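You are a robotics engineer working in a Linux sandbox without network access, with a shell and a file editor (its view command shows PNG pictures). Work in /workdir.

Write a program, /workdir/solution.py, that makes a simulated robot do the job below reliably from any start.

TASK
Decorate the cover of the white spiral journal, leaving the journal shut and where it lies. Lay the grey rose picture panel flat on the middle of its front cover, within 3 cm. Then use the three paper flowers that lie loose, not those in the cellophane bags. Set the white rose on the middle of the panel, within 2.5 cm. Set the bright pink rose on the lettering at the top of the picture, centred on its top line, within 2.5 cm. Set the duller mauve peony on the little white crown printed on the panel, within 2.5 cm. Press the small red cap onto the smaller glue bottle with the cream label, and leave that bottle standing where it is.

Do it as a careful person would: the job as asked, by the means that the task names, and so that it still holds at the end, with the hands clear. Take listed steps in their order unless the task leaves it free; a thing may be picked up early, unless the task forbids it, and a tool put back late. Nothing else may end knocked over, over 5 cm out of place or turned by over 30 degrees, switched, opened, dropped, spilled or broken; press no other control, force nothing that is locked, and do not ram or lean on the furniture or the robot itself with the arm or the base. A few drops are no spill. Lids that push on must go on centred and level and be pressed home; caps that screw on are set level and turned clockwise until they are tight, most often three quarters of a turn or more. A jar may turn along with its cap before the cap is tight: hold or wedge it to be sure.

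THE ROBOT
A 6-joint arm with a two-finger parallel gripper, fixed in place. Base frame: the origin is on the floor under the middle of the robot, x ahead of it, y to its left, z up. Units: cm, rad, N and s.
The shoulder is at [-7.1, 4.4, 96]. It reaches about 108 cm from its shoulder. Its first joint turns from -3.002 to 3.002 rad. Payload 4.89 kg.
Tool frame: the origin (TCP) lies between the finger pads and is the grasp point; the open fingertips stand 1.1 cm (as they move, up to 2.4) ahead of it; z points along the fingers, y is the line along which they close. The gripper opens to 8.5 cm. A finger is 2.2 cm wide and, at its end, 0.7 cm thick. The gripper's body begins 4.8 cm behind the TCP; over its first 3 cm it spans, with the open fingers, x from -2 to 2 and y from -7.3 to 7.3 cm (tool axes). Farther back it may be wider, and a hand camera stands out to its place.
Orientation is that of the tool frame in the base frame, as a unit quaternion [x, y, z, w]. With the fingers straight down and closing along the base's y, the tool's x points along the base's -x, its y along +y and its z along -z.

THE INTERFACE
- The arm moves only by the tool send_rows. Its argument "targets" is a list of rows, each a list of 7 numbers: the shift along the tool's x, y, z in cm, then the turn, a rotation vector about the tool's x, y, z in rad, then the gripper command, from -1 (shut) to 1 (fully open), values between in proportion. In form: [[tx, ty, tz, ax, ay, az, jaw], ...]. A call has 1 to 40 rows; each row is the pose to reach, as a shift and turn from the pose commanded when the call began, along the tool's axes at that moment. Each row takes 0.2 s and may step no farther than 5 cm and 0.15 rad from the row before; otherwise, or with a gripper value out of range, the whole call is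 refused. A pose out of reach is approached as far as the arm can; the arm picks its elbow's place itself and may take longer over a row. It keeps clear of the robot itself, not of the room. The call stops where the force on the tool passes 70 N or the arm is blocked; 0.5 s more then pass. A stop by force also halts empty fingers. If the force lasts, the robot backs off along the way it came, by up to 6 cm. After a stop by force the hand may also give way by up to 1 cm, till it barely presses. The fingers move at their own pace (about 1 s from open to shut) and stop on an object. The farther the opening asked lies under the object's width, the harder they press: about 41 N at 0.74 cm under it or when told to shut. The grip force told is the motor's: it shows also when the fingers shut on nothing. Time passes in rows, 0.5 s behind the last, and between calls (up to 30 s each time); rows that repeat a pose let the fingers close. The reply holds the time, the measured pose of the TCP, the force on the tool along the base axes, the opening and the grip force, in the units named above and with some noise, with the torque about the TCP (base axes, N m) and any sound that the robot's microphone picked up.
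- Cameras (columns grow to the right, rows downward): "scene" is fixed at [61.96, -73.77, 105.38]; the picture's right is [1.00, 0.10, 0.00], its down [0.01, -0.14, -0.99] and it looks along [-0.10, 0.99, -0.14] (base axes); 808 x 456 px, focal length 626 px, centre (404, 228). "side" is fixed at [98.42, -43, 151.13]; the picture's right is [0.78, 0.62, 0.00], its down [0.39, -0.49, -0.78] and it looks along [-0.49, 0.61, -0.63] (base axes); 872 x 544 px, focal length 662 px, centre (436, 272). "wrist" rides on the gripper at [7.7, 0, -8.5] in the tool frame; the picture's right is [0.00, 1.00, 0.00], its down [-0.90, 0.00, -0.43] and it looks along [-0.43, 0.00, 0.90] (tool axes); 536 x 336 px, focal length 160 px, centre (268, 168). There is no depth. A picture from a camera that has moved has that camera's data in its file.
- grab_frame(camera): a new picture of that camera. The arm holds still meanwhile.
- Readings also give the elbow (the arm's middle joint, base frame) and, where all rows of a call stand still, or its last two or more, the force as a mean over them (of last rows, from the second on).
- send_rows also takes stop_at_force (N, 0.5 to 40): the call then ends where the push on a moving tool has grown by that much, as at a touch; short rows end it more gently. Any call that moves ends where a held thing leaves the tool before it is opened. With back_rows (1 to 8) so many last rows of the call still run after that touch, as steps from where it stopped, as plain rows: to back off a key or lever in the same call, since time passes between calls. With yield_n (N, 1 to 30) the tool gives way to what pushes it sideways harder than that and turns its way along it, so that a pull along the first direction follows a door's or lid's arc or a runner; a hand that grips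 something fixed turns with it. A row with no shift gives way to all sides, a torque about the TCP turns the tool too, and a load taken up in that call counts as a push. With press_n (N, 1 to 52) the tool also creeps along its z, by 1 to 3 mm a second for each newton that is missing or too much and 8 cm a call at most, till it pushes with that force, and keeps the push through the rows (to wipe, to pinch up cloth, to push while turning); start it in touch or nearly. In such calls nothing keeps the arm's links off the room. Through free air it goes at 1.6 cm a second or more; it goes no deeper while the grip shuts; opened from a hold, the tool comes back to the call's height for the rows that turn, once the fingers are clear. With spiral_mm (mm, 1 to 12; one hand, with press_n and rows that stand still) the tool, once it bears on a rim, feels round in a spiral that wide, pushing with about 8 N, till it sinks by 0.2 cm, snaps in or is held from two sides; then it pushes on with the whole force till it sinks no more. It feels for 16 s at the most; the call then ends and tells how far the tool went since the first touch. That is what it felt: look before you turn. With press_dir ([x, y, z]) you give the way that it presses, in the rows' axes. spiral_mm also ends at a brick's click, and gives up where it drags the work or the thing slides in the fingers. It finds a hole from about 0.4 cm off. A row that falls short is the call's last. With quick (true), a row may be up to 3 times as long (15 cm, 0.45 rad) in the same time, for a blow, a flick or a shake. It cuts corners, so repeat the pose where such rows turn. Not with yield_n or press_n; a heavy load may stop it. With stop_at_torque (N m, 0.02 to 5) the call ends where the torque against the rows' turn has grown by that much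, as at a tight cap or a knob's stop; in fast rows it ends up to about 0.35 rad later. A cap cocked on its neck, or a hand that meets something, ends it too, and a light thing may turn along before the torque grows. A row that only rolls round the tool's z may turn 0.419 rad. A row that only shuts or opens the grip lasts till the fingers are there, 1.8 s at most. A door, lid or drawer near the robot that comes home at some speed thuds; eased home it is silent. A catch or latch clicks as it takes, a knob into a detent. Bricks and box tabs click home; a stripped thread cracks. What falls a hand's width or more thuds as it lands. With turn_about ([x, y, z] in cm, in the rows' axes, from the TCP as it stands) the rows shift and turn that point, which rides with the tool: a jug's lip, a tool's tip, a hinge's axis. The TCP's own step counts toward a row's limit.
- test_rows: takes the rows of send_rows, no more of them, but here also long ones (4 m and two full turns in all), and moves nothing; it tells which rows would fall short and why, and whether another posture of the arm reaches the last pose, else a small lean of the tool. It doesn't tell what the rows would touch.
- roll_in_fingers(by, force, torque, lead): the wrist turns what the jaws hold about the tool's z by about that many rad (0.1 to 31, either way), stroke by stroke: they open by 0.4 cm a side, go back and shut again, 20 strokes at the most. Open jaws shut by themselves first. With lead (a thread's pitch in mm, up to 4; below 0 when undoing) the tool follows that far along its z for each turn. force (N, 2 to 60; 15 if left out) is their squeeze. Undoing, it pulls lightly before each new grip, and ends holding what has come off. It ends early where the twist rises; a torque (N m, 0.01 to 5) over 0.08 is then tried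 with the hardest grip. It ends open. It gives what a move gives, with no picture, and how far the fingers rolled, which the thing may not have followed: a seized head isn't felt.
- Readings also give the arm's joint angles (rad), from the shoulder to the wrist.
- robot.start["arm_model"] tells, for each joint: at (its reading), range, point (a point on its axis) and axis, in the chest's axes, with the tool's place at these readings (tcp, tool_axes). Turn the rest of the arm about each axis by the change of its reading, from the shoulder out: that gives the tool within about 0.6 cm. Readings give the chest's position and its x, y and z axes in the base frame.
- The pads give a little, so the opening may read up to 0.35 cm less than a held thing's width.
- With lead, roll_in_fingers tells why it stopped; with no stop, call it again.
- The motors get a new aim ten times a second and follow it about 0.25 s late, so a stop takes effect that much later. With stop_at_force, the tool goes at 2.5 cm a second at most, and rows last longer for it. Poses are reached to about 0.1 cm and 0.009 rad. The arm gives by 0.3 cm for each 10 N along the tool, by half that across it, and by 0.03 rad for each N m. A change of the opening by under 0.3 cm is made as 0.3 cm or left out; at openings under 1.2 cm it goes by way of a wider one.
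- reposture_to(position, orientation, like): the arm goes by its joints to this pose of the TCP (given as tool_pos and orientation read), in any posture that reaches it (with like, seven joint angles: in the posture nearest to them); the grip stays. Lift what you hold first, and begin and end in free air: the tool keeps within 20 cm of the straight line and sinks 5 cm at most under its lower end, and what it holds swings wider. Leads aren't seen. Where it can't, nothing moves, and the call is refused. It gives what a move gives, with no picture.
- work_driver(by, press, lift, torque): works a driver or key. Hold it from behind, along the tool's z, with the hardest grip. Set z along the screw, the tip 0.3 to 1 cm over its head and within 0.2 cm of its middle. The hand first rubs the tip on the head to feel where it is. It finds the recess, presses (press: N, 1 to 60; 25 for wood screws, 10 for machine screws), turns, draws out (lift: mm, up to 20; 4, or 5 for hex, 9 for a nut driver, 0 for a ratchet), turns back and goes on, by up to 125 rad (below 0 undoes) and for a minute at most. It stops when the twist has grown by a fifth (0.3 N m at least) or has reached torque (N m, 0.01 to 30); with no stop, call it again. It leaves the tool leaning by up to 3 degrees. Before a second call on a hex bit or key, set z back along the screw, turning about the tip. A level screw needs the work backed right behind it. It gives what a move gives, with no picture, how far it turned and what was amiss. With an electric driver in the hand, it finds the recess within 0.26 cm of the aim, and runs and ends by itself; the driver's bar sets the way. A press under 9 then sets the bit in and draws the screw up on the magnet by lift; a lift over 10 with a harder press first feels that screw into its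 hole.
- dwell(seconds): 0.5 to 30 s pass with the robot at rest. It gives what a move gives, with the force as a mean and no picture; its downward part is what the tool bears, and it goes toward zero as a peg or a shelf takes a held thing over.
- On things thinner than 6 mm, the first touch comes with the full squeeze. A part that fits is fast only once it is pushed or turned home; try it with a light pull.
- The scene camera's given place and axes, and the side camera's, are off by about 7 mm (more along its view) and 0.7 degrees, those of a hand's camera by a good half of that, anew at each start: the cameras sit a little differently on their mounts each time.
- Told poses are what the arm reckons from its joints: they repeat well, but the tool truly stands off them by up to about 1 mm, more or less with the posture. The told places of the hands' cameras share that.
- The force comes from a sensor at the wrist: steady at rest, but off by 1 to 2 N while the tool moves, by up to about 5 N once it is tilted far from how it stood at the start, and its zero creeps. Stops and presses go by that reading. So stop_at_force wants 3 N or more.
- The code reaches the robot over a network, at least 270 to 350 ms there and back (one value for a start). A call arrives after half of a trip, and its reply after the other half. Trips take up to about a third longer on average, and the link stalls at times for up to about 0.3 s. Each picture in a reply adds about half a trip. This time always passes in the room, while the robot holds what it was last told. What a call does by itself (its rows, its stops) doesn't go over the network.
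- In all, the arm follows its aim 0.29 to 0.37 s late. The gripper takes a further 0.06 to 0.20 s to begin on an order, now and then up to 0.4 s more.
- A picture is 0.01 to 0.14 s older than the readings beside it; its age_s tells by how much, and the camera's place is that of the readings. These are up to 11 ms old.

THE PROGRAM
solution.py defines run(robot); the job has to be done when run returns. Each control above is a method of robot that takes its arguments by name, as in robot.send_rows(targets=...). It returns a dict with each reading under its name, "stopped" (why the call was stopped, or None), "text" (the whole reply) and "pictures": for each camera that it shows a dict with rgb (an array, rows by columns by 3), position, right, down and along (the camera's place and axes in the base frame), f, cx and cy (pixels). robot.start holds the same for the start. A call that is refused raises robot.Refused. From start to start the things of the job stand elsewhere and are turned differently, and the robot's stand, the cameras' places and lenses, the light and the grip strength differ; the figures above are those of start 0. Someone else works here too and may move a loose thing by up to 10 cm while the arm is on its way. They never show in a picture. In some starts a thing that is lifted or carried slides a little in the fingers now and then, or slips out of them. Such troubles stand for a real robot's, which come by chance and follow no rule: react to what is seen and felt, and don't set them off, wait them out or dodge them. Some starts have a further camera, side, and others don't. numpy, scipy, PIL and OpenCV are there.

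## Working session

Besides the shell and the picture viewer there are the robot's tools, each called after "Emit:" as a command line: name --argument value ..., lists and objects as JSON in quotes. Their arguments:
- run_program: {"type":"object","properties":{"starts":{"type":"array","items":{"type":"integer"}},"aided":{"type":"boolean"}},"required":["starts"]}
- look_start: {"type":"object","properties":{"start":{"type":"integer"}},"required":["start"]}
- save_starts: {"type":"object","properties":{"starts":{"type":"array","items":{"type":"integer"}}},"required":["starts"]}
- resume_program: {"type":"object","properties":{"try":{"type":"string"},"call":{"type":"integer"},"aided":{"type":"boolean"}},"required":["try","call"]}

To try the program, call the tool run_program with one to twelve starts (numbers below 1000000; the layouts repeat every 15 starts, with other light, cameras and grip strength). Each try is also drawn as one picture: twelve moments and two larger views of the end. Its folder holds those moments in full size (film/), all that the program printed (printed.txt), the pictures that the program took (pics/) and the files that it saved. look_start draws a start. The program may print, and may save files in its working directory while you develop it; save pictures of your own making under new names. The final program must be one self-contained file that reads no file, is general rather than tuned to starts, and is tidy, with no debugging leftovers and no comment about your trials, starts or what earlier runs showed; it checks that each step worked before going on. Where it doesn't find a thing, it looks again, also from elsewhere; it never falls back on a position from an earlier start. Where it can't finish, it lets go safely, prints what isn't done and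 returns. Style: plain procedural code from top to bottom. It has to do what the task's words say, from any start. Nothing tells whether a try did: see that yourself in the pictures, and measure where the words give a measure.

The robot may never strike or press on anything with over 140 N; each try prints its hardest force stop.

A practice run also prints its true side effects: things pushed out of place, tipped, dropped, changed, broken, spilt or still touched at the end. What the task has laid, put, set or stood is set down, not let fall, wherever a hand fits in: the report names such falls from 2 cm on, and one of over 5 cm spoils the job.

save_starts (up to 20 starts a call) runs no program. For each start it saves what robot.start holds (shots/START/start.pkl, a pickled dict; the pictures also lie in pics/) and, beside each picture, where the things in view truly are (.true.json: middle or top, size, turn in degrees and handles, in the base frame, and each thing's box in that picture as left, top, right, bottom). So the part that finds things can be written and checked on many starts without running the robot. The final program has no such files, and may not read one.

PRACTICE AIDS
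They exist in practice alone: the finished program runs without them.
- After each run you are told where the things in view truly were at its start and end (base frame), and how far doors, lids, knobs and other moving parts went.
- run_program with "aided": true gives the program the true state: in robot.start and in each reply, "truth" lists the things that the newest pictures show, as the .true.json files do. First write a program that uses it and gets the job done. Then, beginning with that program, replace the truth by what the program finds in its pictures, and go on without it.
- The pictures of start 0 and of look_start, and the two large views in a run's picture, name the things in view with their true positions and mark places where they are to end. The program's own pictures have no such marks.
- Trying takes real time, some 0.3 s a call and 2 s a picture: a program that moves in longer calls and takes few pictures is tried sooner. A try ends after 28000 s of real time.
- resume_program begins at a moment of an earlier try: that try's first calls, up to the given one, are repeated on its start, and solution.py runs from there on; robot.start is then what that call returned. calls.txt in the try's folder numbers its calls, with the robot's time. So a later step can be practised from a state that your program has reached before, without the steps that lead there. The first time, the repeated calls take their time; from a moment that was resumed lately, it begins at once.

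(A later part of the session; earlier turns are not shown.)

Emit:
run_program --starts '[17,18,19,20]' --aided true

```text
start 17: the program ran to its end; ended at 894 s after 570 calls; force stops 0; side effects: none; picture: runs/017_start17/film.png
truly, at the start (base frame, cm): rose picture panel middle [28.0, 51.2, 75.1], turned -90.0 degrees; front of the white journal top [91.0, 21.2, 77.0], turned -90.0 degrees; full-blown white paper rose middle [77.9, 37.5, 76.0], turned -90.0 degrees; full-blown pink paper rose middle [78.7, 40.8, 76.0], turned -90.0 degrees; back of the picture panel, along its top edge top [33.4, 51.2, 75.0], turned 90.0 degrees; paper peony middle [54.1, 40.5, 76.0], turned -90.0 degrees; lower right corner of the picture panel top [24.4, 48.4, 75.1], turned -90.0 degrees; paper glue bottle middle [30.9, -14.9, 80.6], turned -172.0 degrees; card sheet middle [65.9, 21.1, 75.2], its own corners [[51.6, 31.8, 75.2], [52.2, 9.8, 75.2], [80.2, 10.5, 75.2], [79.6, 32.5, 75.2]], 100% lying open; craft mat middle [74.2, 15.9, 75.1], turned -90.0 degrees; red nozzle cap middle [44.0, -5.0, 76.4], turned -90.0 degrees; lace border strip middle [75.2, 13.0, 75.3], its own corners [[77.9, 18.4, 75.3], [69.4, 11.7, 75.3], [72.5, 7.7, 75.3], [81.0, 14.4, 75.3]], 100% lying open; black card offcut middle [56.5, 57.0, 75.0], its own corners [[54.5, 62.1, 75.0], [56.7, 51.5, 75.0], [58.5, 51.9, 75.0], [56.3, 62.5, 75.0]], 100% lying open; white card offcut middle [52.5, 58.0, 75.0], its own corners [[52.2, 63.0, 75.0], [51.5, 53.1, 75.0], [52.8, 53.0, 75.0], [53.5, 62.9, 75.0]], 100% lying open; ivory paper rosebud middle [65.6, -2.6, 75.7], turned -12.0 degrees; large cream paper rose middle [75.9, 44.5, 76.1], turned -32.0 degrees
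truly, at the end (base frame, cm): rose picture panel middle [90.9, 21.5, 77.1], turned -90.0 degrees; front of the white journal top [91.0, 21.2, 77.0], turned -90.0 degrees; full-blown white paper rose middle [77.9, 37.5, 76.0], turned -90.0 degrees; full-blown pink paper rose middle [78.7, 40.8, 76.0], turned -90.0 degrees; back of the picture panel, along its top edge top [96.3, 21.6, 77.0], turned 90.0 degrees; paper peony middle [87.7, 17.1, 78.0], turned -88.0 degrees; lower right corner of the picture panel top [87.3, 18.7, 77.2], turned -90.0 degrees; paper glue bottle middle [30.9, -14.9, 80.6], turned -172.0 degrees; red nozzle cap middle [43.7, -5.2, 76.4], turned -100.0 degrees; ivory paper rosebud middle [65.6, -2.6, 75.7], turned -12.0 degrees; small pale pink paper rose middle [66.6, -5.1, 75.9], turned 89.0 degrees; small pale pink paper rose middle [67.8, -2.2, 75.9], turned -120.0 degrees; small pale pink paper rose middle [69.6, -1.2, 76.4], turned 119.0 degrees; small pale pink paper rose middle [70.0, -6.2, 75.9], turned 96.0 degrees; medium pale pink paper rose middle [71.0, -3.4, 76.0], turned -117.0 degrees; small ivory paper rose middle [71.3, -0.4, 75.8], turned 30.0 degrees
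truly, parts that move: white journal cover turns from 0 (shut) to 180 (open) degrees: -0 at the start, -0 to -0 on the way, -0 at the end; first chipboard page of the white journal turns from 0 (shut) to 180 (open) degrees: -0 at the start, -0 to -0 on the way, -0 at the end; second chipboard page of the white journal turns from 0 (shut) to 180 (open) degrees: -0 at the start, -0 to -0 on the way, -0 at the end; third chipboard page of the white journal turns from 0 (shut) to 180 (open) degrees: -0 at the start, -0 to -0 on the way, -0 at the end; fourth chipboard page of the white journal turns from 0 (shut) to 180 (open) degrees: -0 at the start, -0 to -0 on the way, -0 at the end; fifth chipboard page of the white journal turns from 0 (shut) to 180 (open) degrees: -0 at the start, -0 to -0 on the way, -0 at the end; sixth chipboard page of the white journal turns from 0 (shut) to 180 (open) degrees: -0 at the start, -0 to -0 on the way, -0 at the end; seventh chipboard page of the white journal turns from 0 (shut) to 180 (open) degrees: -0 at the start, -0 to -0 on the way, -0 at the end
Trouble: the white rose is not between the fingers
Trouble: the white rose is not between the fingers
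Trouble: the white rose is not between the fingers
Trouble: the white rose is not between the fingers
Trouble: the white rose is not between the fingers
Trouble: the pink rose is no longer where it was seen
Trouble: the pink rose is no longer where it was seen
Trouble: the pink rose is no longer where it was seen
Trouble: the pink rose is no longer where it was seen
Trouble: the pink rose is not between the fingers
Trouble: the bottle is no longer where it was seen
Trouble: the bottle is no longer where it was seen
Trouble: the bottle is no longer where it was seen
Trouble: the bottle is no longer where it was seen
Trouble: the bottle is no longer where it was seen
Not done: white rose, pink rose, cap

start 18: the program ran to its end; ended at 949 s after 531 calls; force stops 0; side effects: none; picture: runs/017_start18/film.png
truly, at the start (base frame, cm): rose picture panel middle [44.3, 57.8, 75.1], turned -90.0 degrees; front of the white journal top [96.0, 26.2, 77.0], turned -90.0 degrees; full-blown white paper rose middle [82.9, 42.5, 76.0], turned -90.0 degrees; full-blown pink paper rose middle [83.7, 45.8, 76.0], turned -90.0 degrees; back of the picture panel, along its top edge top [49.7, 57.8, 75.0], turned 90.0 degrees; paper peony middle [68.7, 44.0, 76.0], turned -90.0 degrees; lower right corner of the picture panel top [40.7, 55.0, 75.1], turned -90.0 degrees; paper glue bottle middle [33.7, 17.9, 80.6], turned -131.0 degrees; card sheet middle [70.9, 26.1, 75.2], its own corners [[56.7, 36.8, 75.2], [57.2, 14.8, 75.2], [85.2, 15.4, 75.2], [84.6, 37.4, 75.2]], 100% lying open; white card offcut middle [57.5, 63.0, 75.0], its own corners [[57.2, 68.0, 75.0], [56.5, 58.0, 75.0], [57.9, 58.0, 75.0], [58.6, 67.9, 75.0]], 100% lying open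; black card offcut middle [61.5, 62.0, 75.0], its own corners [[59.5, 67.1, 75.0], [61.8, 56.5, 75.0], [63.5, 56.9, 75.0], [61.3, 67.5, 75.0]], 100% lying open
truly, at the end (base frame, cm): rose picture panel middle [30.8, 54.6, 75.1], turned -92.0 degrees; front of the white journal top [96.0, 26.2, 77.0], turned -90.0 degrees; full-blown white paper rose middle [82.9, 42.5, 76.0], turned -90.0 degrees; full-blown pink paper rose middle [83.7, 45.8, 76.0], turned -90.0 degrees; back of the picture panel, along its top edge top [36.2, 54.4, 75.0], turned 88.0 degrees; paper peony middle [68.7, 44.0, 76.0], turned -90.0 degrees; lower right corner of the picture panel top [27.1, 51.9, 75.1], turned -92.0 degrees; paper glue bottle middle [33.7, 17.9, 80.6], turned -131.0 degrees; red nozzle cap middle [38.0, 13.1, 76.4], turned -138.0 degrees; ivory paper rosebud middle [70.6, 2.4, 75.7], turned -12.0 degrees; card sheet middle [70.9, 26.1, 75.2], its own corners [[56.7, 36.8, 75.2], [57.2, 14.8, 75.2], [85.2, 15.4, 75.2], [84.6, 37.4, 75.2]], 100% lying open; small pale pink paper rose middle [71.6, -0.1, 75.9], turned 89.0 degrees; small pale pink paper rose middle [72.8, 2.8, 75.9], turned -120.0 degrees; small pale pink paper rose middle [74.6, 3.8, 76.4], turned 119.0 degrees
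truly, parts that move: white journal cover turns from 0 (shut) to 180 (open) degrees: -0 at the start, -0 to -0 on the way, -0 at the end; first chipboard page of the white journal turns from 0 (shut) to 180 (open) degrees: -0 at the start, -0 to -0 on the way, -0 at the end; second chipboard page of the white journal turns from 0 (shut) to 180 (open) degrees: -0 at the start, -0 to -0 on the way, -0 at the end; third chipboard page of the white journal turns from 0 (shut) to 180 (open) degrees: -0 at the start, -0 to -0 on the way, -0 at the end; fourth chipboard page of the white journal turns from 0 (shut) to 180 (open) degrees: -0 at the start, -0 to -0 on the way, -0 at the end; fifth chipboard page of the white journal turns from 0 (shut) to 180 (open) degrees: -0 at the start, -0 to -0 on the way, -0 at the end; sixth chipboard page of the white journal turns from 0 (shut) to 180 (open) degrees: -0 at the start, -0 to -0 on the way, -0 at the end; seventh chipboard page of the white journal turns from 0 (shut) to 180 (open) degrees: -0 at the start, -0 to -0 on the way, -0 at the end
Trouble: the hand cannot reach [29.1 63.6 83.7]
Trouble: the panel is not in the fingers
Trouble: the hand cannot reach [28.7 60.  83.5]
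Trouble: the hand cannot reach [28.6 59.9 83.5]
Trouble: the hand cannot reach [28.6 59.8 83.5]
Trouble: the bottle is no longer where it was seen
Trouble: the cap is not in the fingers
Trouble: the bottle is no longer where it was seen
Trouble: the bottle is no longer where it was seen
Trouble: the bottle is no longer where it was seen
Not done: panel, white rose, pink rose, mauve peony, cap

start 19: the program ran to its end; ended at 816 s after 518 calls; force stops 0; side effects: none; picture: runs/017_start19/film.png
truly, at the start (base frame, cm): rose picture panel middle [44.6, 53.1, 75.1], turned -90.0 degrees; front of the white journal top [96.0, 21.2, 77.0], turned -90.0 degrees; full-blown white paper rose middle [82.9, 37.5, 76.0], turned -90.0 degrees; full-blown pink paper rose middle [83.7, 40.8, 76.0], turned -90.0 degrees; back of the picture panel, along its top edge top [50.0, 53.1, 75.0], turned 90.0 degrees; paper peony middle [72.9, 37.6, 76.0], turned -90.0 degrees; lower right corner of the picture panel top [41.0, 50.3, 75.1], turned -90.0 degrees; paper glue bottle middle [52.8, 13.9, 80.6], turned 124.0 degrees; white card offcut middle [57.5, 58.0, 75.0], its own corners [[57.2, 63.0, 75.0], [56.5, 53.0, 75.0], [57.9, 53.0, 75.0], [58.6, 62.9, 75.0]], 100% lying open
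truly, at the end (base frame, cm): rose picture panel middle [96.1, 21.5, 77.1], turned -90.0 degrees; front of the white journal top [96.0, 21.2, 77.0], turned -90.0 degrees; full-blown white paper rose middle [82.9, 37.5, 76.0], turned -90.0 degrees; full-blown pink paper rose middle [83.7, 40.8, 76.0], turned -90.0 degrees; back of the picture panel, along its top edge top [101.5, 21.5, 77.0], turned 90.0 degrees; paper peony middle [91.2, 18.5, 78.0], turned -164.0 degrees; lower right corner of the picture panel top [92.5, 18.7, 77.2], turned -90.0 degrees; paper glue bottle middle [52.8, 13.9, 80.6], turned 124.0 degrees; red nozzle cap middle [48.9, -5.3, 76.4], turned -97.0 degrees; ivory paper rosebud middle [70.6, -2.6, 75.7], turned -12.0 degrees; small pale pink paper rose middle [71.6, -5.1, 75.9], turned 89.0 degrees; small pale pink paper rose middle [72.8, -2.2, 75.9], turned -120.0 degrees; pale pink paper rosebud middle [73.9, -4.2, 75.8], turned 155.0 degrees; small pale pink paper rose middle [74.6, -1.2, 76.4], turned 119.0 degrees; small pale pink paper rose middle [75.0, -6.2, 75.9], turned 96.0 degrees; medium pale pink paper rose middle [76.0, -3.4, 76.0], turned -117.0 degrees
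truly, parts that move: white journal cover turns from 0 (shut) to 180 (open) degrees: -0 at the start, -0 to -0 on the way, -0 at the end; first chipboard page of the white journal turns from 0 (shut) to 180 (open) degrees: -0 at the start, -0 to -0 on the way, -0 at the end; second chipboard page of the white journal turns from 0 (shut) to 180 (open) degrees: -0 at the start, -0 to -0 on the way, -0 at the end; third chipboard page of the white journal turns from 0 (shut) to 180 (open) degrees: -0 at the start, -0 to -0 on the way, -0 at the end; fourth chipboard page of the white journal turns from 0 (shut) to 180 (open) degrees: -0 at the start, -0 to -0 on the way, -0 at the end; fifth chipboard page of the white journal turns from 0 (shut) to 180 (open) degrees: -0 at the start, -0 to -0 on the way, -0 at the end; sixth chipboard page of the white journal turns from 0 (shut) to 180 (open) degrees: -0 at the start, -0 to -0 on the way, -0 at the end; seventh chipboard page of the white journal turns from 0 (shut) to 180 (open) degrees: -0 at the start, -0 to -0 on the way, -0 at the end
Trouble: the white rose is no longer where it was seen
Trouble: the white rose is no longer where it was seen
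Trouble: the white rose is no longer where it was seen
Trouble: the white rose is no longer where it was seen
Trouble: the white rose is no longer where it was seen
Trouble: the pink rose is not between the fingers
Trouble: the pink rose is no longer where it was seen
Trouble: the pink rose is no longer where it was seen
Trouble: the pink rose is not between the fingers
Trouble: the pink rose is not between the fingers
Trouble: the bottle is no longer where it was seen
Trouble: the bottle is no longer where it was seen
Trouble: the cap is not in the fingers
Trouble: the bottle is no longer where it was seen
Trouble: the cap is not in the fingers
Not done: white rose, pink rose, cap

start 20: the program ran to its end; ended at 878 s after 559 calls; force stops 0; side effects: none; picture: runs/017_start20/film.png
truly, at the start (base frame, cm): rose picture panel middle [37.9, 53.4, 75.1], turned -90.0 degrees; front of the white journal top [91.0, 21.2, 77.0], turned -90.0 degrees; full-blown white paper rose middle [77.9, 37.5, 76.0], turned -90.0 degrees; full-blown pink paper rose middle [78.7, 40.8, 76.0], turned -90.0 degrees; back of the picture panel, along its top edge top [43.3, 53.4, 75.0], turned 90.0 degrees; paper peony middle [62.3, 39.9, 76.0], turned -90.0 degrees; lower right corner of the picture panel top [34.3, 50.6, 75.1], turned -90.0 degrees; paper glue bottle middle [47.9, 2.6, 80.6], turned 63.0 degrees; white card offcut middle [52.5, 58.0, 75.0], its own corners [[52.2, 63.0, 75.0], [51.5, 53.1, 75.0], [52.9, 53.0, 75.0], [53.6, 62.9, 75.0]], 100% lying open; black card offcut middle [56.5, 57.0, 75.0], its own corners [[54.5, 62.1, 75.0], [56.8, 51.5, 75.0], [58.5, 51.9, 75.0], [56.3, 62.5, 75.0]], 100% lying open
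truly, at the end (base frame, cm): rose picture panel middle [91.0, 21.6, 77.1], turned -90.0 degrees; front of the white journal top [91.0, 21.2, 77.0], turned -90.0 degrees; full-blown white paper rose middle [91.5, 21.7, 78.0], turned -122.0 degrees; full-blown pink paper rose middle [96.0, 21.6, 78.0], turned -172.0 degrees; back of the picture panel, along its top edge top [96.4, 21.6, 77.0], turned 90.0 degrees; paper peony middle [87.6, 17.0, 78.0], turned -88.0 degrees; lower right corner of the picture panel top [87.4, 18.8, 77.2], turned -90.0 degrees; paper glue bottle middle [47.9, 2.6, 80.6], turned 63.0 degrees; red nozzle cap middle [44.0, -5.1, 76.4], turned -83.0 degrees; ivory paper rosebud middle [65.6, -2.6, 75.7], turned -12.0 degrees; small pale pink paper rose middle [66.6, -5.1, 75.9], turned 89.0 degrees; small pale pink paper rose middle [67.8, -2.2, 75.9], turned -120.0 degrees; pale pink paper rosebud middle [68.9, -4.2, 75.8], turned 155.0 degrees; small pale pink paper rose middle [69.6, -1.2, 76.4], turned 119.0 degrees; small pale pink paper rose middle [70.0, -6.2, 75.9], turned 96.0 degrees; medium pale pink paper rose middle [71.0, -3.4, 76.0], turned -117.0 degrees
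truly, parts that move: white journal cover turns from 0 (shut) to 180 (open) degrees: -0 at the start, -0 to -0 on the way, -0 at the end; first chipboard page of the white journal turns from 0 (shut) to 180 (open) degrees: -0 at the start, -0 to -0 on the way, -0 at the end; second chipboard page of the white journal turns from 0 (shut) to 180 (open) degrees: -0 at the start, -0 to -0 on the way, -0 at the end; third chipboard page of the white journal turns from 0 (shut) to 180 (open) degrees: -0 at the start, -0 to -0 on the way, -0 at the end; fourth chipboard page of the white journal turns from 0 (shut) to 180 (open) degrees: -0 at the start, -0 to -0 on the way, -0 at the end; fifth chipboard page of the white journal turns from 0 (shut) to 180 (open) degrees: -0 at the start, -0 to -0 on the way, -0 at the end; sixth chipboard page of the white journal turns from 0 (shut) to 180 (open) degrees: -0 at the start, -0 to -0 on the way, -0 at the end; seventh chipboard page of the white journal turns from 0 (shut) to 180 (open) degrees: -0 at the start, -0 to -0 on the way, -0 at the end
Trouble: the white rose is not between the fingers
Trouble: the white rose is not between the fingers
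Trouble: the white rose is not in the fingers
Trouble: the bottle is no longer where it was seen
Trouble: the bottle is no longer where it was seen
Trouble: the bottle is no longer where it was seen
Trouble: the bottle is no longer where it was seen
Trouble: the bottle is no longer where it was seen
Not done: cap
```

```bash
cd /workdir && wc -l dev/parts/*.py && cat dev/parts/1_head.py dev/parts/2_motion.py dev/parts/3_camera.py
```

```text
  109 dev/parts/1_head.py
  128 dev/parts/2_motion.py
  110 dev/parts/3_camera.py
  269 dev/parts/4_find.py
  440 dev/parts/5_steps.py
   11 dev/parts/9_dev.py
 1067 total
"""Decorate the white journal with the picture panel and three paper flowers, then cap the glue.

Everything is found with the wrist camera, which is first calibrated against the table top.
Lengths are in cm in the base frame; angles are in rad.
"""
import cv2
import numpy as np
from scipy import ndimage, optimize
from scipy.spatial.transform import Rotation

UP = np.array([0.0, 0.0, 1.0])
FULL_OPEN = 8.5
ARM_AXIS = np.array([6.0, 0.0])

# Sizes of the things; heights count from the table top.
MAT_HEIGHT = 0.2
COVER_HEIGHT = 2.0
PANEL_THICKNESS = 0.1
PANEL_HALF_LENGTH = 7.0
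OVERHANG = 4.5
CAP_HEIGHT = 2.8
NOZZLE_HEIGHT = 11.3
CAPPED_HEIGHT = 12.1

# Radius of the head, tint (red and blue over green), and place on the panel (up, left).
FLOWERS = {
    'white rose': dict(radius=1.70, tint=1.02, place=(0.3, 0.0)),
    'pink rose': dict(radius=1.68, tint=1.23, place=(4.9, 0.0)),
    'mauve peony': dict(radius=1.50, tint=1.11, place=(-3.4, -2.65)),
}

# Hand places that take in the whole table: x, y, z, heading and tilt in degrees.
SURVEY = [(38, 0, 110, 0, 0), (52, 5, 108, -70, 0), (56, 15, 108, 10, 15), (42, 48, 108, 0, -5),
          (52, 42, 103, 110, 0), (72, 38, 100, -55, 0), (80, 40, 98, 25, 10), (84, 20, 100, 10, 20)]

# The two arm postures: fingers down, and wrist flipped for a level pinch.
DOWN_JOINTS = [0.2, 0.1, 0.0, 1.7, 1.8, 1.57, 0.2]
LEVEL_JOINTS = [0.6, 0.3, 0.0, 1.6, -0.1, -0.85, -1.9]
DOWN_STATION = np.array([55.0, 22.0, 105.0])
LEVEL_STATION = np.array([40.0, 58.0, 108.0])
PINCH_HEADING = np.radians(35)
PINCH_LANE = (52.0, 60.0)

S = {}  # the robot, its last readings and what has been measured so far


class Trouble(Exception):
    """A step did not work out as planned."""


# ---------------------------------------------------------------- geometry

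def unit(angle):
    return np.array([np.cos(angle), np.sin(angle)])


def turned(xy, angle):
    c, s = np.cos(angle), np.sin(angle)
    return np.asarray(xy, float) @ np.array([[c, s], [-s, c]])


def wrapped(angle):
    return (angle + np.pi) % (2 * np.pi) - np.pi


def distance(a, b):
    return np.linalg.norm(np.asarray(a)[:2] - np.asarray(b)[:2])


def at_height(xy, z):
    return np.array([xy[0], xy[1], z])


def about(axis, angle):
    return Rotation.from_euler(axis, angle).as_matrix()


def direction(start, end):
    return np.arctan2(end[1] - start[1], end[0] - start[0])


def outward(p):
    return direction(ARM_AXIS, p)


def hand(heading, tilt=0.0):
    """Fingers down with the camera behind them, tilted toward the heading."""
    return about('z', heading) @ about('y', -tilt) @ np.diag([-1.0, 1.0, -1.0])


def hand_at(p, heading, tilt=0.0):
    """The same, leaning outward just as far as the arm needs to reach p."""
    beyond = distance(p, ARM_AXIS) - 91.2 + 0.009 * (p[2] - 77) ** 2
    lean = np.arcsin(np.clip(beyond / 22.5, 0, 0.6)) - tilt * np.cos(heading - outward(p))
    axis = np.append(unit(outward(p) - np.pi / 2), 0)
    return Rotation.from_rotvec(axis * max(lean, 0) * (beyond > 0)).as_matrix() @ hand(heading, tilt)


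def level_hand(heading, tilt=np.pi / 2):
    """Fingers pointing along the heading, one above the other."""
    return hand(heading, tilt) @ about('z', np.pi / 2)


def finger_drop(R, width):
    """How far the lowest corner of a fingertip lies under the TCP."""
    ahead = np.sqrt(5.7 ** 2 - (width / 2 - 0.63) ** 2) - 3.27
    return -R[2, 2] * ahead + 1.1 * abs(R[2, 0]) + (width / 2 + 0.5) * abs(R[2, 1])


# ---------------------------------------------------------------- motion

def note(reply):
    S['reply'] = reply
    S['p'] = np.array(reply['tool_pos'], float)
    S['R'] = Rotation.from_quat(reply['orientation']).as_matrix()
    return reply


def send(rows, **options):
    jaw = 2 * S['width'] / FULL_OPEN - 1
    targets = [[float(v) for v in (*row, jaw)] for row in rows]
    return note(S['robot'].send_rows(targets=targets, **options))


def remaining(p, R):
    """Shift and turn from the present pose to (p, R), along the tool's axes."""
    return S['R'].T @ (p - S['p']), Rotation.from_matrix(S['R'].T @ R).as_rotvec()


def stroke(p, R=None, step=4.5, turn=0.14, **options):
    """One call along the straight line toward the pose."""
    shift, spin = remaining(p, S['R'] if R is None else R)
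    n = int(max(np.linalg.norm(shift) / step, np.linalg.norm(spin) / turn)) + 1
    return send([np.r_[shift, spin] * k / n for k in range(1, min(n, 40) + 1)], **options)


def move(p, R=None, step=4.5, turn=0.14, within=0.5):
    """Go to the pose in free air and make sure that the hand got there."""
    R = S['R'] if R is None else R
    for _ in range(4):
        stopped = stroke(p, R, step, turn)['stopped'] or ''
        if stopped: dev('STOP', S['p'], S['reply']['gripper_width'], S['reply']['grip_force'], stopped)  # DEV
        if stopped and 'left the tool' not in stopped:
            raise Trouble('the hand was stopped: ' + stopped)
        if stopped and S['held']:
            check_hold()
        miss, twist = (np.linalg.norm(v) for v in remaining(p, R))
        if miss < within and twist < 0.03:
            return
    if miss > 0.6 or twist > 0.05:
        raise Trouble('the hand cannot reach %s' % np.round(p, 1))


def fly(p, heading, tilt=0.0, **options):
    """Move with the fingers down, turning the way round that the wrist can."""
    now = wrapped(direction(S['R'][:, 0], [0, 0]) - outward(S['p']))
    then = wrapped(heading - outward(p))
    if abs(then - now) > 2.3:
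        half = (S['p'] + p) / 2
        move(half, hand_at(half, outward(half) + (now + then) / 2), **options)
    move(p, hand_at(p, heading, tilt), **options)


def rise(z, **options):
    """Go straight up to at least this height."""
    if S['p'][2] < z - 0.5:
        p = at_height(S['p'], z)
        move(p, S['R'] if S['level'] else hand_at(p, direction(S['R'][:, 0], [0, 0])), **options)


def travel(p, heading, tilt=0.0):
    """Reach a place above the table; long ways pass over the bottles."""
    safe = S['table'] + 19
    if distance(p, S['p']) > 4:
        rise(safe)
        if p[2] < safe - 0.5:
            fly(at_height(p, safe), heading, tilt)
    fly(p, heading, tilt)


def grip(width):
    S['width'] = width
    return send([np.zeros(6)])


def settled():
    return send([np.zeros(6)] * 2)


def holding():
    reply = settled()
    return reply['grip_force'] > 0.25 if S['width'] > 0 else reply['gripper_width'] > PANEL_THICKNESS / 2


def take(name, opening, retreat):
    """Remember where a thing was gripped, and how to get clear of it, so that it can be put back."""
    S['held'] = dict(name=name, p=S['p'], R=S['R'], opening=opening, retreat=retreat)
    S['taken'].add(name)
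    check_hold()


def check_hold():
    name = S['held']['name']
    S['last_seen'][name] = (S['p'] + 2.4 * S['R'][:, 2])[:2]
    ok = holding()  # DEV
    dev('   hold', name, S['p'], S['reply']['gripper_width'], S['reply']['grip_force'], truth(name))  # DEV
    if not holding():
        raise Trouble('the %s is not in the fingers' % name)


def release(opening):
    S['held'] = None
    grip(opening)


def touch_down(depth, force=3):
    """Sink until the hand feels something; tell whether it did."""
    return 'force' in (stroke(S['p'] - depth * UP, step=0.5, stop_at_force=force)['stopped'] or '')


def change_posture(level):
    """Flip the wrist between the fingers-down posture and the one for a level pinch."""
    if S['level'] == level:
        return
    stations = {False: (DOWN_STATION, hand(0), DOWN_JOINTS),
                True: (LEVEL_STATION, level_hand(np.radians(80), np.radians(70)), LEVEL_JOINTS)}
    rise(S['table'] + 19)
    if level:
        fly(DOWN_STATION, 0)
    else:
        move(*stations[True][:2])
    p, R, joints = stations[level]
    note(S['robot'].reposture_to(position=p.tolist(), orientation=Rotation.from_matrix(R).as_quat().tolist(),
                                 like=joints))
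    S['level'] = level


# ---------------------------------------------------------------- camera

def look():
    """A new wrist picture, with the camera's place as the robot tells it."""
    picture = S['robot'].grab_frame(camera='wrist')['pictures']['wrist']
    rgb = np.ascontiguousarray(picture['rgb'], np.uint8)
    axes = Rotation.from_matrix(np.transpose([picture[k] for k in ('right', 'down', 'along')])).as_matrix()
    free = np.zeros(rgb.shape[:2], np.uint8)
    free[:int(picture['cy'] + 0.05 * picture['f'])] = 1  # the rows above the fingertips
    return mounted(dict(rgb=rgb, free=free, f=picture['f'], centre=np.array([picture['cx'], picture['cy']]),
                        told_eye=np.array(picture['position'], float), told_axes=axes))


def mounted(view):
    """Correct the camera's place by the measured error of its mount."""
    view['eye'] = view['told_eye'] + view['told_axes'] @ S['mount'][:3]
    view['axes'] = view['told_axes'] @ Rotation.from_rotvec(S['mount'][3:]).as_matrix()
    return view


def between_fingers(view):
    """The view with its lower part let in, for things that the dark fingers can't be taken for."""
    return dict(view, free=np.ones_like(view['free']))


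def sample(view, points, image=None):
    """The picture's values at an array of points in space, and which of them are in sight."""
    d = (points - view['eye']) @ view['axes']
    uv = view['centre'] - 0.5 + view['f'] * d[..., :2] / np.maximum(d[..., 2:], 1e-3)
    uv = np.float32(np.clip(uv, -9999, 9999))
    return (cv2.remap(view['rgb'] if image is None else image, uv, None, cv2.INTER_LINEAR),
            cv2.remap(view['free'], uv, None, cv2.INTER_NEAREST) > 0)


def plane(middle, half, z, res, yaw=0.0):
    """A level grid of points; sampled, it gives the picture as seen from straight above."""
    gx, gy = (np.arange(-round(h / res), round(h / res) + 1) * res for h in np.broadcast_to(half, 2))
    xy = np.asarray(middle)[:2] + turned(np.stack(np.meshgrid(gx, gy, indexing='ij'), -1), yaw)
    return np.dstack([xy, np.full(xy.shape[:2], z)])


def blurred(image, sigma):
    return cv2.GaussianBlur(np.float32(image), (0, 0), sigma)


def paleness(rgb):
    """High on white, grey and pink things; low on wood, orange card and the black mat."""
    red, blue = np.float32(rgb[..., 0]), np.float32(rgb[..., 2])
    return np.maximum(blue - 0.6 * np.maximum(red - 1.3 * blue, 0), 0)


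def rough_table_height(views):
    """The height at which the views, laid on a level plane, agree best."""
    def agreement(z):
        shots = [sample(v, plane([60, 25], 35, z, 0.5)) for v in views]
        pairs = [(a[sa & sb], b[sa & sb]) for i, (a, sa) in enumerate(shots) for b, sb in shots[:i]]
        return np.corrcoef(*(np.concatenate(side).ravel() for side in zip(*pairs)))[0, 1]
    return max(np.arange(55.0, 90.0), key=agreement)


def table_features(view):
    """Spots on the table top: their places, rays in the camera's axes and descriptors."""
    grid = plane(view['eye'], 33, S['table'], 0.12)
    image, seen = sample(view, grid)
    grey = np.uint8(np.sqrt(image.mean(2) * 255))[::-1, ::-1]
    mask = cv2.erode(np.uint8(seen), np.ones((13, 13)))[::-1, ::-1]
    sift = cv2.SIFT_create(2500, contrastThreshold=0.015, enable_precise_upscale=True)
    spots, descriptors = sift.detectAndCompute(np.ascontiguousarray(grey), np.ascontiguousarray(mask))
    points = grid[-1, -1] - 0.12 * np.array([(s.pt[1], s.pt[0], 0) for s in spots])
    return points, (points - view['eye']) @ view['axes'], descriptors


def pair_features(views):
    """Spots seen in two views, as rows of both view numbers and both rays."""
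    features = [table_features(v) for v in views]
    pairs = []
    for i, (points_i, rays_i, looks_i) in enumerate(features):
        for j, (points_j, rays_j, looks_j) in enumerate(features[:i]):
            near = np.uint8(np.linalg.norm(points_i[:, None] - points_j, axis=2) < 4)
            for best in cv2.BFMatcher().knnMatch(looks_i, looks_j, k=2, mask=near):
                if len(best) == 2 and best[0].distance < min(220, 0.7 * best[1].distance):
                    pairs.append((i, j, *rays_i[best[0].queryIdx], *rays_j[best[0].trainIdx]))
    if len(pairs) < 40:
        raise Trouble('the table shows too little to calibrate the camera')
    return np.array(pairs)


def calibrate(felt_height=None):
    """Find the mount error and table height for which paired rays meet on the table."""
    eyes, axes = (np.array([v[key] for v in S['survey']]) for key in ('told_eye', 'told_axes'))
    pairs = S['pairs']

    def hits(x, which, rays):
        eye = eyes[which] + axes[which] @ x[:3]
        rays = np.einsum('nij,nj->ni', axes[which], Rotation.from_rotvec(x[3:6]).apply(rays))
        return eye[:, :2] + rays[:, :2] * ((x[6] - eye[:, 2]) / rays[:, 2])[:, None]

    def gaps(x):
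        x = x if felt_height is None else np.append(x[:6], felt_height + 0.05)
        return (hits(x, pairs[:, 0].astype(int), pairs[:, 2:5]) - hits(x, pairs[:, 1].astype(int), pairs[:, 5:])).ravel()

    x = np.append(S['mount'], S['table'])
    for scale in (0.5, 0.15, 0.07):
        x = optimize.least_squares(gaps, x, loss='cauchy', f_scale=scale, x_scale=[1, 1, 1, .02, .02, .02, 1]).x
    S['mount'], S['table'] = x[:6], x[6] - 0.05 if felt_height is None else felt_height
    dev('cal', len(pairs), np.round(x[:3], 2), np.round(np.degrees(x[3:6]), 2), round(S['table'], 2), round(np.median(abs(gaps(x))), 3))  # DEV
    for view in S['survey']:
        mounted(view)
```

```bash
cd /workdir && cat dev/parts/4_find.py
```

```text
# ---------------------------------------------------------------- finding flat things

def panel_drawing(x, y):
    """The panel's colours at x cm up and y cm left of its middle."""
    def box(x0, x1, y0, y1):
        return (x >= x0) & (x <= x1) & (y >= y0) & (y <= y1)
    colours = np.full(x.shape + (3,), 45, np.float32)
    colours[x > -6.15] = 200
    colours[box(-4.9, 5.6, -4.15, 4.15)] = (185, 155, 155)
    colours[box(-4.3, 5.0, -3.5, 3.5)] = (108, 104, 120)
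    colours[box(3.1, 4.9, -2.8, 2.7)] = (145, 138, 148)
    colours[box(-3.4, -2.8, -3.1, -1.8)] = 205
    colours[(np.hypot(x - 0.5, y - 0.1) < 1.85) | (np.hypot(x + 0.8, y + 2.4) < 0.95)] = (228, 170, 162)
    return colours


def cover_drawing(x, y):
    return np.float32((abs(x) < 10) & (abs(y) < 7.5))[..., None]


def correlation(image, seen, template, share):
    """Normalised correlation, over places where at least this share of the template is in sight."""
    def slide(a, b):
        return cv2.matchTemplate(np.float32(a), np.float32(b), cv2.TM_CCORR)
    ones = np.ones(template.shape[:2])
    image = (image - image[seen].mean(0)) * seen[..., None]
    template = template - template.mean((0, 1))
    n = np.maximum(slide(seen, ones), 1)
    ii, tt, it = slide((image ** 2).sum(2), ones), slide(seen, (template ** 2).sum(2)), slide(image, template)
    for k in range(image.shape[2]):
        i, t = slide(image[..., k], ones), slide(seen, template[..., k])
        ii, tt, it = ii - i * i / n, tt - t * t / n, it - i * t / n
    return (n > share * ones.size) * it / np.sqrt(np.maximum(ii, 25 * n) * np.maximum(tt, 1e-3 * n))


def match_drawing(view, image, drawing, half, z, middle, reach, yaws, share):
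    """Score, middle and yaw of the best fit of a drawing that lies at height z."""
    def template(res):
        fine = plane([0, 0], np.round(np.divide(half, res)) * res, 0, res / 4)
        return np.atleast_3d(blurred(drawing(fine[..., 0], fine[..., 1]), 1.0 / res))[::4, ::4]

    def shot(grid, res):
        values, seen = sample(view, grid, image)
        return np.atleast_3d(blurred(values, 0.2 / res)), seen

    coarse, fine, best = template(0.35), template(0.15), (0.0, middle[0], middle[1], 0.0)
    for yaw in yaws:
        grid = plane(middle, np.add(half, reach), z, 0.35, yaw)
        values, seen = shot(grid, 0.35)
        if seen.any():
            score = correlation(values, seen, coarse, share)
            i, j = np.unravel_index(score.argmax(), score.shape)
            best = max(best, (score[i, j], *grid[i + coarse.shape[0] // 2, j + coarse.shape[1] // 2, :2], yaw))
    if best[0] < 0.3:
        return 0.0, np.array(best[1:3]), best[3]

    def misfit(q):
        values, seen = shot(plane(q, half, z, 0.15, q[2] / 6), 0.15)
        return -correlation(values, seen, fine, 0.8 * share)[0, 0] if seen.any() else 0.0

    start = np.array([best[1], best[2], 6 * best[3]])
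    fit = optimize.minimize(misfit, start, method='Nelder-Mead', options=dict(
        initial_simplex=start + 0.3 * np.eye(4, 3), xatol=0.02, fatol=1e-3))
    return -fit.fun, fit.x[:2], wrapped(fit.x[2] / 6)


def find_panel(views, z, near=None, reach=28, share=0.9):
    """The panel's middle and the direction of its top, or None."""
    fits = [match_drawing(v, v['rgb'], panel_drawing, (6.8, 5.0), z, v['eye'] if near is None else near, reach,
                          np.radians(np.arange(-180, 180, 10)), share) for v in views]
    score, xy, yaw = max(fits, key=lambda fit: fit[0])
    dev(' panel %.2f' % score, xy.round(2), round(np.degrees(yaw), 1))  # DEV
    return dict(xy=xy, yaw=yaw, z=z) if score > (0.66 if reach > 4 else 0.5) else None


def find_cover(views):
    """The middle of the white cover and the direction of its long side, or None."""
    z = S['table'] + COVER_HEIGHT
    fits = [match_drawing(v, np.clip(paleness(v['rgb']), 50, 140), cover_drawing, (12.6, 10.1), z, v['eye'], 28,
                          np.radians(np.arange(-90, 90, 7.5)), 0.99) for v in views]
    score, xy, yaw = max(fits, key=lambda fit: fit[0])
    dev(' cover', [round(float(f[0]), 2) for f in fits], xy.round(2), round(np.degrees(yaw), 1))  # DEV
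    return dict(xy=xy, yaw=wrapped(2 * yaw) / 2, z=z) if score > 0.7 else None


def find_table_edge(views, near):
    """The x of the table's front edge: a long step in colour at the same place in several views."""
    grid = plane([near[0] - 22, near[1] - 12], (22, 28), S['table'], 0.1)
    steps = []
    for view in views:
        image, seen = sample(view, grid)
        image = blurred(np.log(image[..., 2] + 15.0), 1.2)
        seen = cv2.erode(np.uint8(seen), np.ones((9, 9))) & (grid[..., 0] < view['eye'][0] + 1)
        both = (seen[4:] & seen[:-4]) > 0
        step = np.where(both, abs(image[4:] - image[:-4]), np.nan)
        steps.append([np.nanpercentile(row, 40) if ok.mean() > 0.6 else np.nan for row, ok in zip(step, both)])
    steps = -np.sort(-np.nan_to_num(steps), axis=0)
    dev(' edge %.2f %.2f' % (grid[2:-2, 0, 0][steps[1].argmax()], steps[1].max()), np.sort(steps[1])[[-8, -12]].round(2))  # DEV
    return grid[2:-2, 0, 0][steps[1].argmax()] if steps[1].max() > 0.1 else None


# ---------------------------------------------------------------- finding flowers

def fit_circle(points):
    x = np.linalg.lstsq(np.c_[2 * points, np.ones(len(points))], (points ** 2).sum(1), rcond=None)[0]
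    return x[:2], np.sqrt(max(x[2] + x[:2] @ x[:2], 0))


def flower_heads(view, middle, reach):
    """Pale discs of a flower's size with bare ground round them; bagged flowers have a pale veil instead."""
    res, rays, radii = 0.1, unit(np.arange(32) * np.pi / 16).T, np.arange(0.6, 2.5, 0.05)
    grid = plane(middle, reach + 3, S['table'] + 0.9, res)
    image, seen = sample(view, grid)
    pale = blurred(paleness(image), 2.2)
    ground = cv2.erode(blurred(paleness(image), 1), np.ones((5, 5)))
    blobs = blurred(pale, 7) - blurred(pale, 16)
    peaks = (blobs == cv2.dilate(blobs, np.ones((15, 15)))) & (blobs > 8)
    peaks &= cv2.erode(np.uint8(seen), np.ones((41, 41)), borderValue=0) > 0

    def on_rings(values, centre, rings):
        xy = centre + rays[:, None] * np.asarray(rings)[:, None] - grid[0, 0, :2]
        return ndimage.map_coordinates(np.float32(values), np.moveaxis(xy / res, -1, 0), order=1, mode='nearest')

    heads, core = [], (0.3, 0.6, 0.9)
    for centre in grid[peaks][:, :2]:
        for tolerance in (0.45, 0.3, 0.3, 0.25):
            level = (np.median(on_rings(pale, centre, core)) + np.percentile(on_rings(pale, centre, [2.3]), 35)) / 2
            outside = on_rings(pale, centre, radii) < level
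            rim = radii[np.argmax(outside & np.roll(outside, -6, 1), 1)]
            good = outside[:, -10:].any(1) & (rim > 0.9) & (rim < 2.2)
            points = centre + rays * rim[:, None]
            for _ in range(2):
                if good.sum() >= 10:
                    centre, radius = fit_circle(points[good])
                    good = abs(np.linalg.norm(points - centre, axis=1) - radius) < tolerance
            if good.sum() < 10:
                break
        red, green, blue = (on_rings(image[..., k], centre, core).mean() + 1 for k in range(3))
        if good.mean() > 0.6 and 1.25 < radius < 2.05 and blue > max(70, 0.95 * green):
            veil = np.median(on_rings(ground, centre, [radius + 0.6])) / blue
            tint = (red + blue) / (2 * green)
            misfits = {name: ((tint - f['tint']) / 0.035) ** 2 + ((radius - f['radius']) / 0.1) ** 2
                       for name, f in FLOWERS.items()}
            if veil < 0.52 and min(misfits.values()) < 16:
                heads.append(dict(xy=centre, radius=radius, name=min(misfits, key=misfits.get),
                                  quality=good.mean() - veil, tint=tint))
    return heads


def on_cover(xy, margin=0.0):
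    cover = S['cover']
    return bool(np.all(abs(turned(xy - cover['xy'], -cover['yaw'])) < np.add((10, 7.5), margin)))


def find_flower(views, name):
    """Where most views show this flower lying loose on the table, or None."""
    sightings = [[h for h in flower_heads(v, v['eye'], 26)
                  if h['name'] == name and h['xy'][0] > S['edge'] and not on_cover(h['xy'])] for v in views]
    best, most = None, 0.0
    for head in sum(sightings, []):
        support = [max([h['quality'] for h in heads if distance(h['xy'], head['xy']) < 1], default=0)
                   for heads in sightings]
        if np.count_nonzero(support) > 1 and sum(support) > most:
            best, most = head['xy'], sum(support)
    dev(' ', name, best, round(most, 2), [[h['xy'].round().tolist() for h in heads] for heads in sightings])  # DEV
    return best


def find_change(before, after):
    """The middle of the flower-sized spot on the cover that differs most between two like views, or None."""
    grid = plane(S['cover']['xy'], (11, 8.5), S['cover']['z'] + 0.8, 0.1, S['cover']['yaw'])
    (old, seen), (new, _) = sample(before, grid), sample(after, grid)
    old, new = np.log(blurred(old, 2) + 20), np.log(blurred(new, 2) + 20)
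    unclipped = seen & (np.maximum(old, new).max(2) < np.log(260))
    new -= np.median((new - old)[unclipped], 0)
    slack = np.ones((3, 3))
    change = np.maximum(new - cv2.dilate(old, slack), 0) + np.maximum(cv2.erode(old, slack) - new, 0)
    change = np.clip(np.linalg.norm(change, axis=2) - 0.03, 0, 0.12) * seen / 0.12
    spot = ndimage.gaussian_filter(change, 11, mode='constant')
    i, j = np.unravel_index(spot.argmax(), spot.shape)
    dev(' change %.2f' % spot[i, j], grid[i, j, :2].round(2), 'next %.2f' % np.where(np.linalg.norm(grid - grid[i, j], axis=2) > 4, spot, 0).max())  # DEV
    return grid[i, j, :2] if spot[i, j] > 0.25 else None


# ---------------------------------------------------------------- finding the cap and the bottle

def red_spots(view, z):
    """Rays to the small red spots in a view; their size is judged as if they stood at height z."""
    red, green, blue = np.moveaxis(blurred(view['rgb'], 0.7), 2, 0)
    redness = (red - 2 * green + blue) / (red + green + blue + 30)
    labels, _ = ndimage.label(redness > 0.17)
    spots = []
    for k, box in enumerate(ndimage.find_objects(labels), 1):
        v, u = np.add(np.nonzero(labels[box] == k), [[box[0].start], [box[1].start]])
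        rays = np.c_[(np.c_[u, v] + 0.5 - view['centre']) / view['f'], np.ones(len(u))] @ view['axes'].T
        if len(u) < 5 or redness[v, u].max() < 0.28 or not view['free'][v, u].all() or rays[:, 2].max() > -0.2:
            continue
        points = rays * ((z - view['eye'][2]) / rays[:, 2])[:, None]
        middle = np.average(points, 0, redness[v, u] - 0.15)
        sight = middle / np.linalg.norm(middle)
        spread = np.cov((points - np.outer(points @ sight, sight)).T)
        width, length = 4 * np.sqrt(abs(np.linalg.eigvalsh(spread)[1:]))
        if 0.7 < width < 1.9 and length < 4.2:
            spots.append(dict(eye=view['eye'], sight=sight, p=view['eye'] + middle, length=length))
    return spots


def crossing(eyes, sights):
    """The point nearest to some lines, and by how much they miss it."""
    across = [np.eye(len(s)) - np.outer(s, s) for s in sights]
    p = np.linalg.lstsq(np.vstack(across), np.concatenate([a @ e for a, e in zip(across, eyes)]), rcond=None)[0]
    return p, max(np.linalg.norm(a @ (p - e)) for a, e in zip(across, eyes))


def find_cap(views, z):
    """The middle of the small red thing that most views show near height z, or None."""
    spots = [s for v in views for s in red_spots(v, z)]
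    groups = [[t for t in spots if distance(s['p'], t['p']) < 1.5] for s in spots]
    groups = [g for g in groups if len(g) > 1 and g[0]['p'][0] > S['edge']]
    dev('  cap', [(s['p'][:2].round(1).tolist(), round(float(s['length']), 1)) for s in spots][:8])  # DEV
    if not groups:
        return None
    best = max(groups, key=len)
    return crossing([s['eye'] for s in best], [s['sight'] for s in best])[0]


def bottle_likeness(view, grid):
    """How well a pale outline of the small bottle's width and height stands on each point of the grid."""
    pale = blurred(np.sqrt(paleness(view['rgb']) / 255 + 0.05), 0.8)
    away = (grid - view['eye']) * [1, 1, 0]
    away /= np.linalg.norm(away, axis=2, keepdims=True) + 1e-6
    left = np.cross(UP, away)
    seen = np.ones(grid.shape[:2], bool)

    def at(height, behind=0.0, beside=0.0):
        values, in_sight = sample(view, grid + height * UP + behind * away + beside * left, pale)
        seen[~in_sight] = False
        return values

    steps = [at(h, 0, 1.1 * side) - at(h, 0, 2.4 * side) for h in (3, 4.5, 6) for side in (-1, 1)]
    steps += [at(8.5) - at(8.5, 1.2, 2.1), at(8.5) - at(8.5, 1.2, -2.1), at(8.5) - at(NOZZLE_HEIGHT, 2.4),
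              at(1.5) - at(0, -2.6)]
    return (np.mean(steps, 0) + np.min(steps, 0)) / 2 * seen, seen


def find_bottle(views, middle=(60, 15), reach=(45, 60), res=0.4, least=0.12):
    """Where the small bottle stands, to within a centimetre, or None."""
    grid = plane(middle, reach, S['table'], res)
    likeness, seen = np.sum([bottle_likeness(v, grid) for v in views], 0)
    score = likeness / (seen + 0.7) * (grid[..., 0] > S['edge'])
    i, j = np.unravel_index(score.argmax(), score.shape)
    dev('  bottle %.2f' % score[i, j], grid[i, j, :2].round(1), seen[i, j], 'next %.2f' % np.where(np.linalg.norm(grid - grid[i, j], axis=2) > 4, score, 0).max())  # DEV
    return grid[i, j, :2] if score[i, j] > least else None


def bottle_bearing(view, near):
    """The direction from the camera in which the bottle's outline is its own mirror image."""
    edges = np.sqrt(ndimage.gaussian_gradient_magnitude(np.sqrt(paleness(view['rgb']) + 10), 0.8))
    span = distance(view['eye'], near)

    def symmetry(angle):
        middle = view['eye'][:2] + (span - 0.8) * unit(angle)
        strip = sample(view, plane(middle, (3.0, 2.2), S['table'] + 8.5, 0.08, angle), edges)[0]
        return np.corrcoef(strip.ravel(), strip[:, ::-1].ravel())[0, 1]

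    angles = direction(view['eye'], near) + np.arange(-1.0, 1.0, 0.02) / span
    return max(angles, key=symmetry)
```

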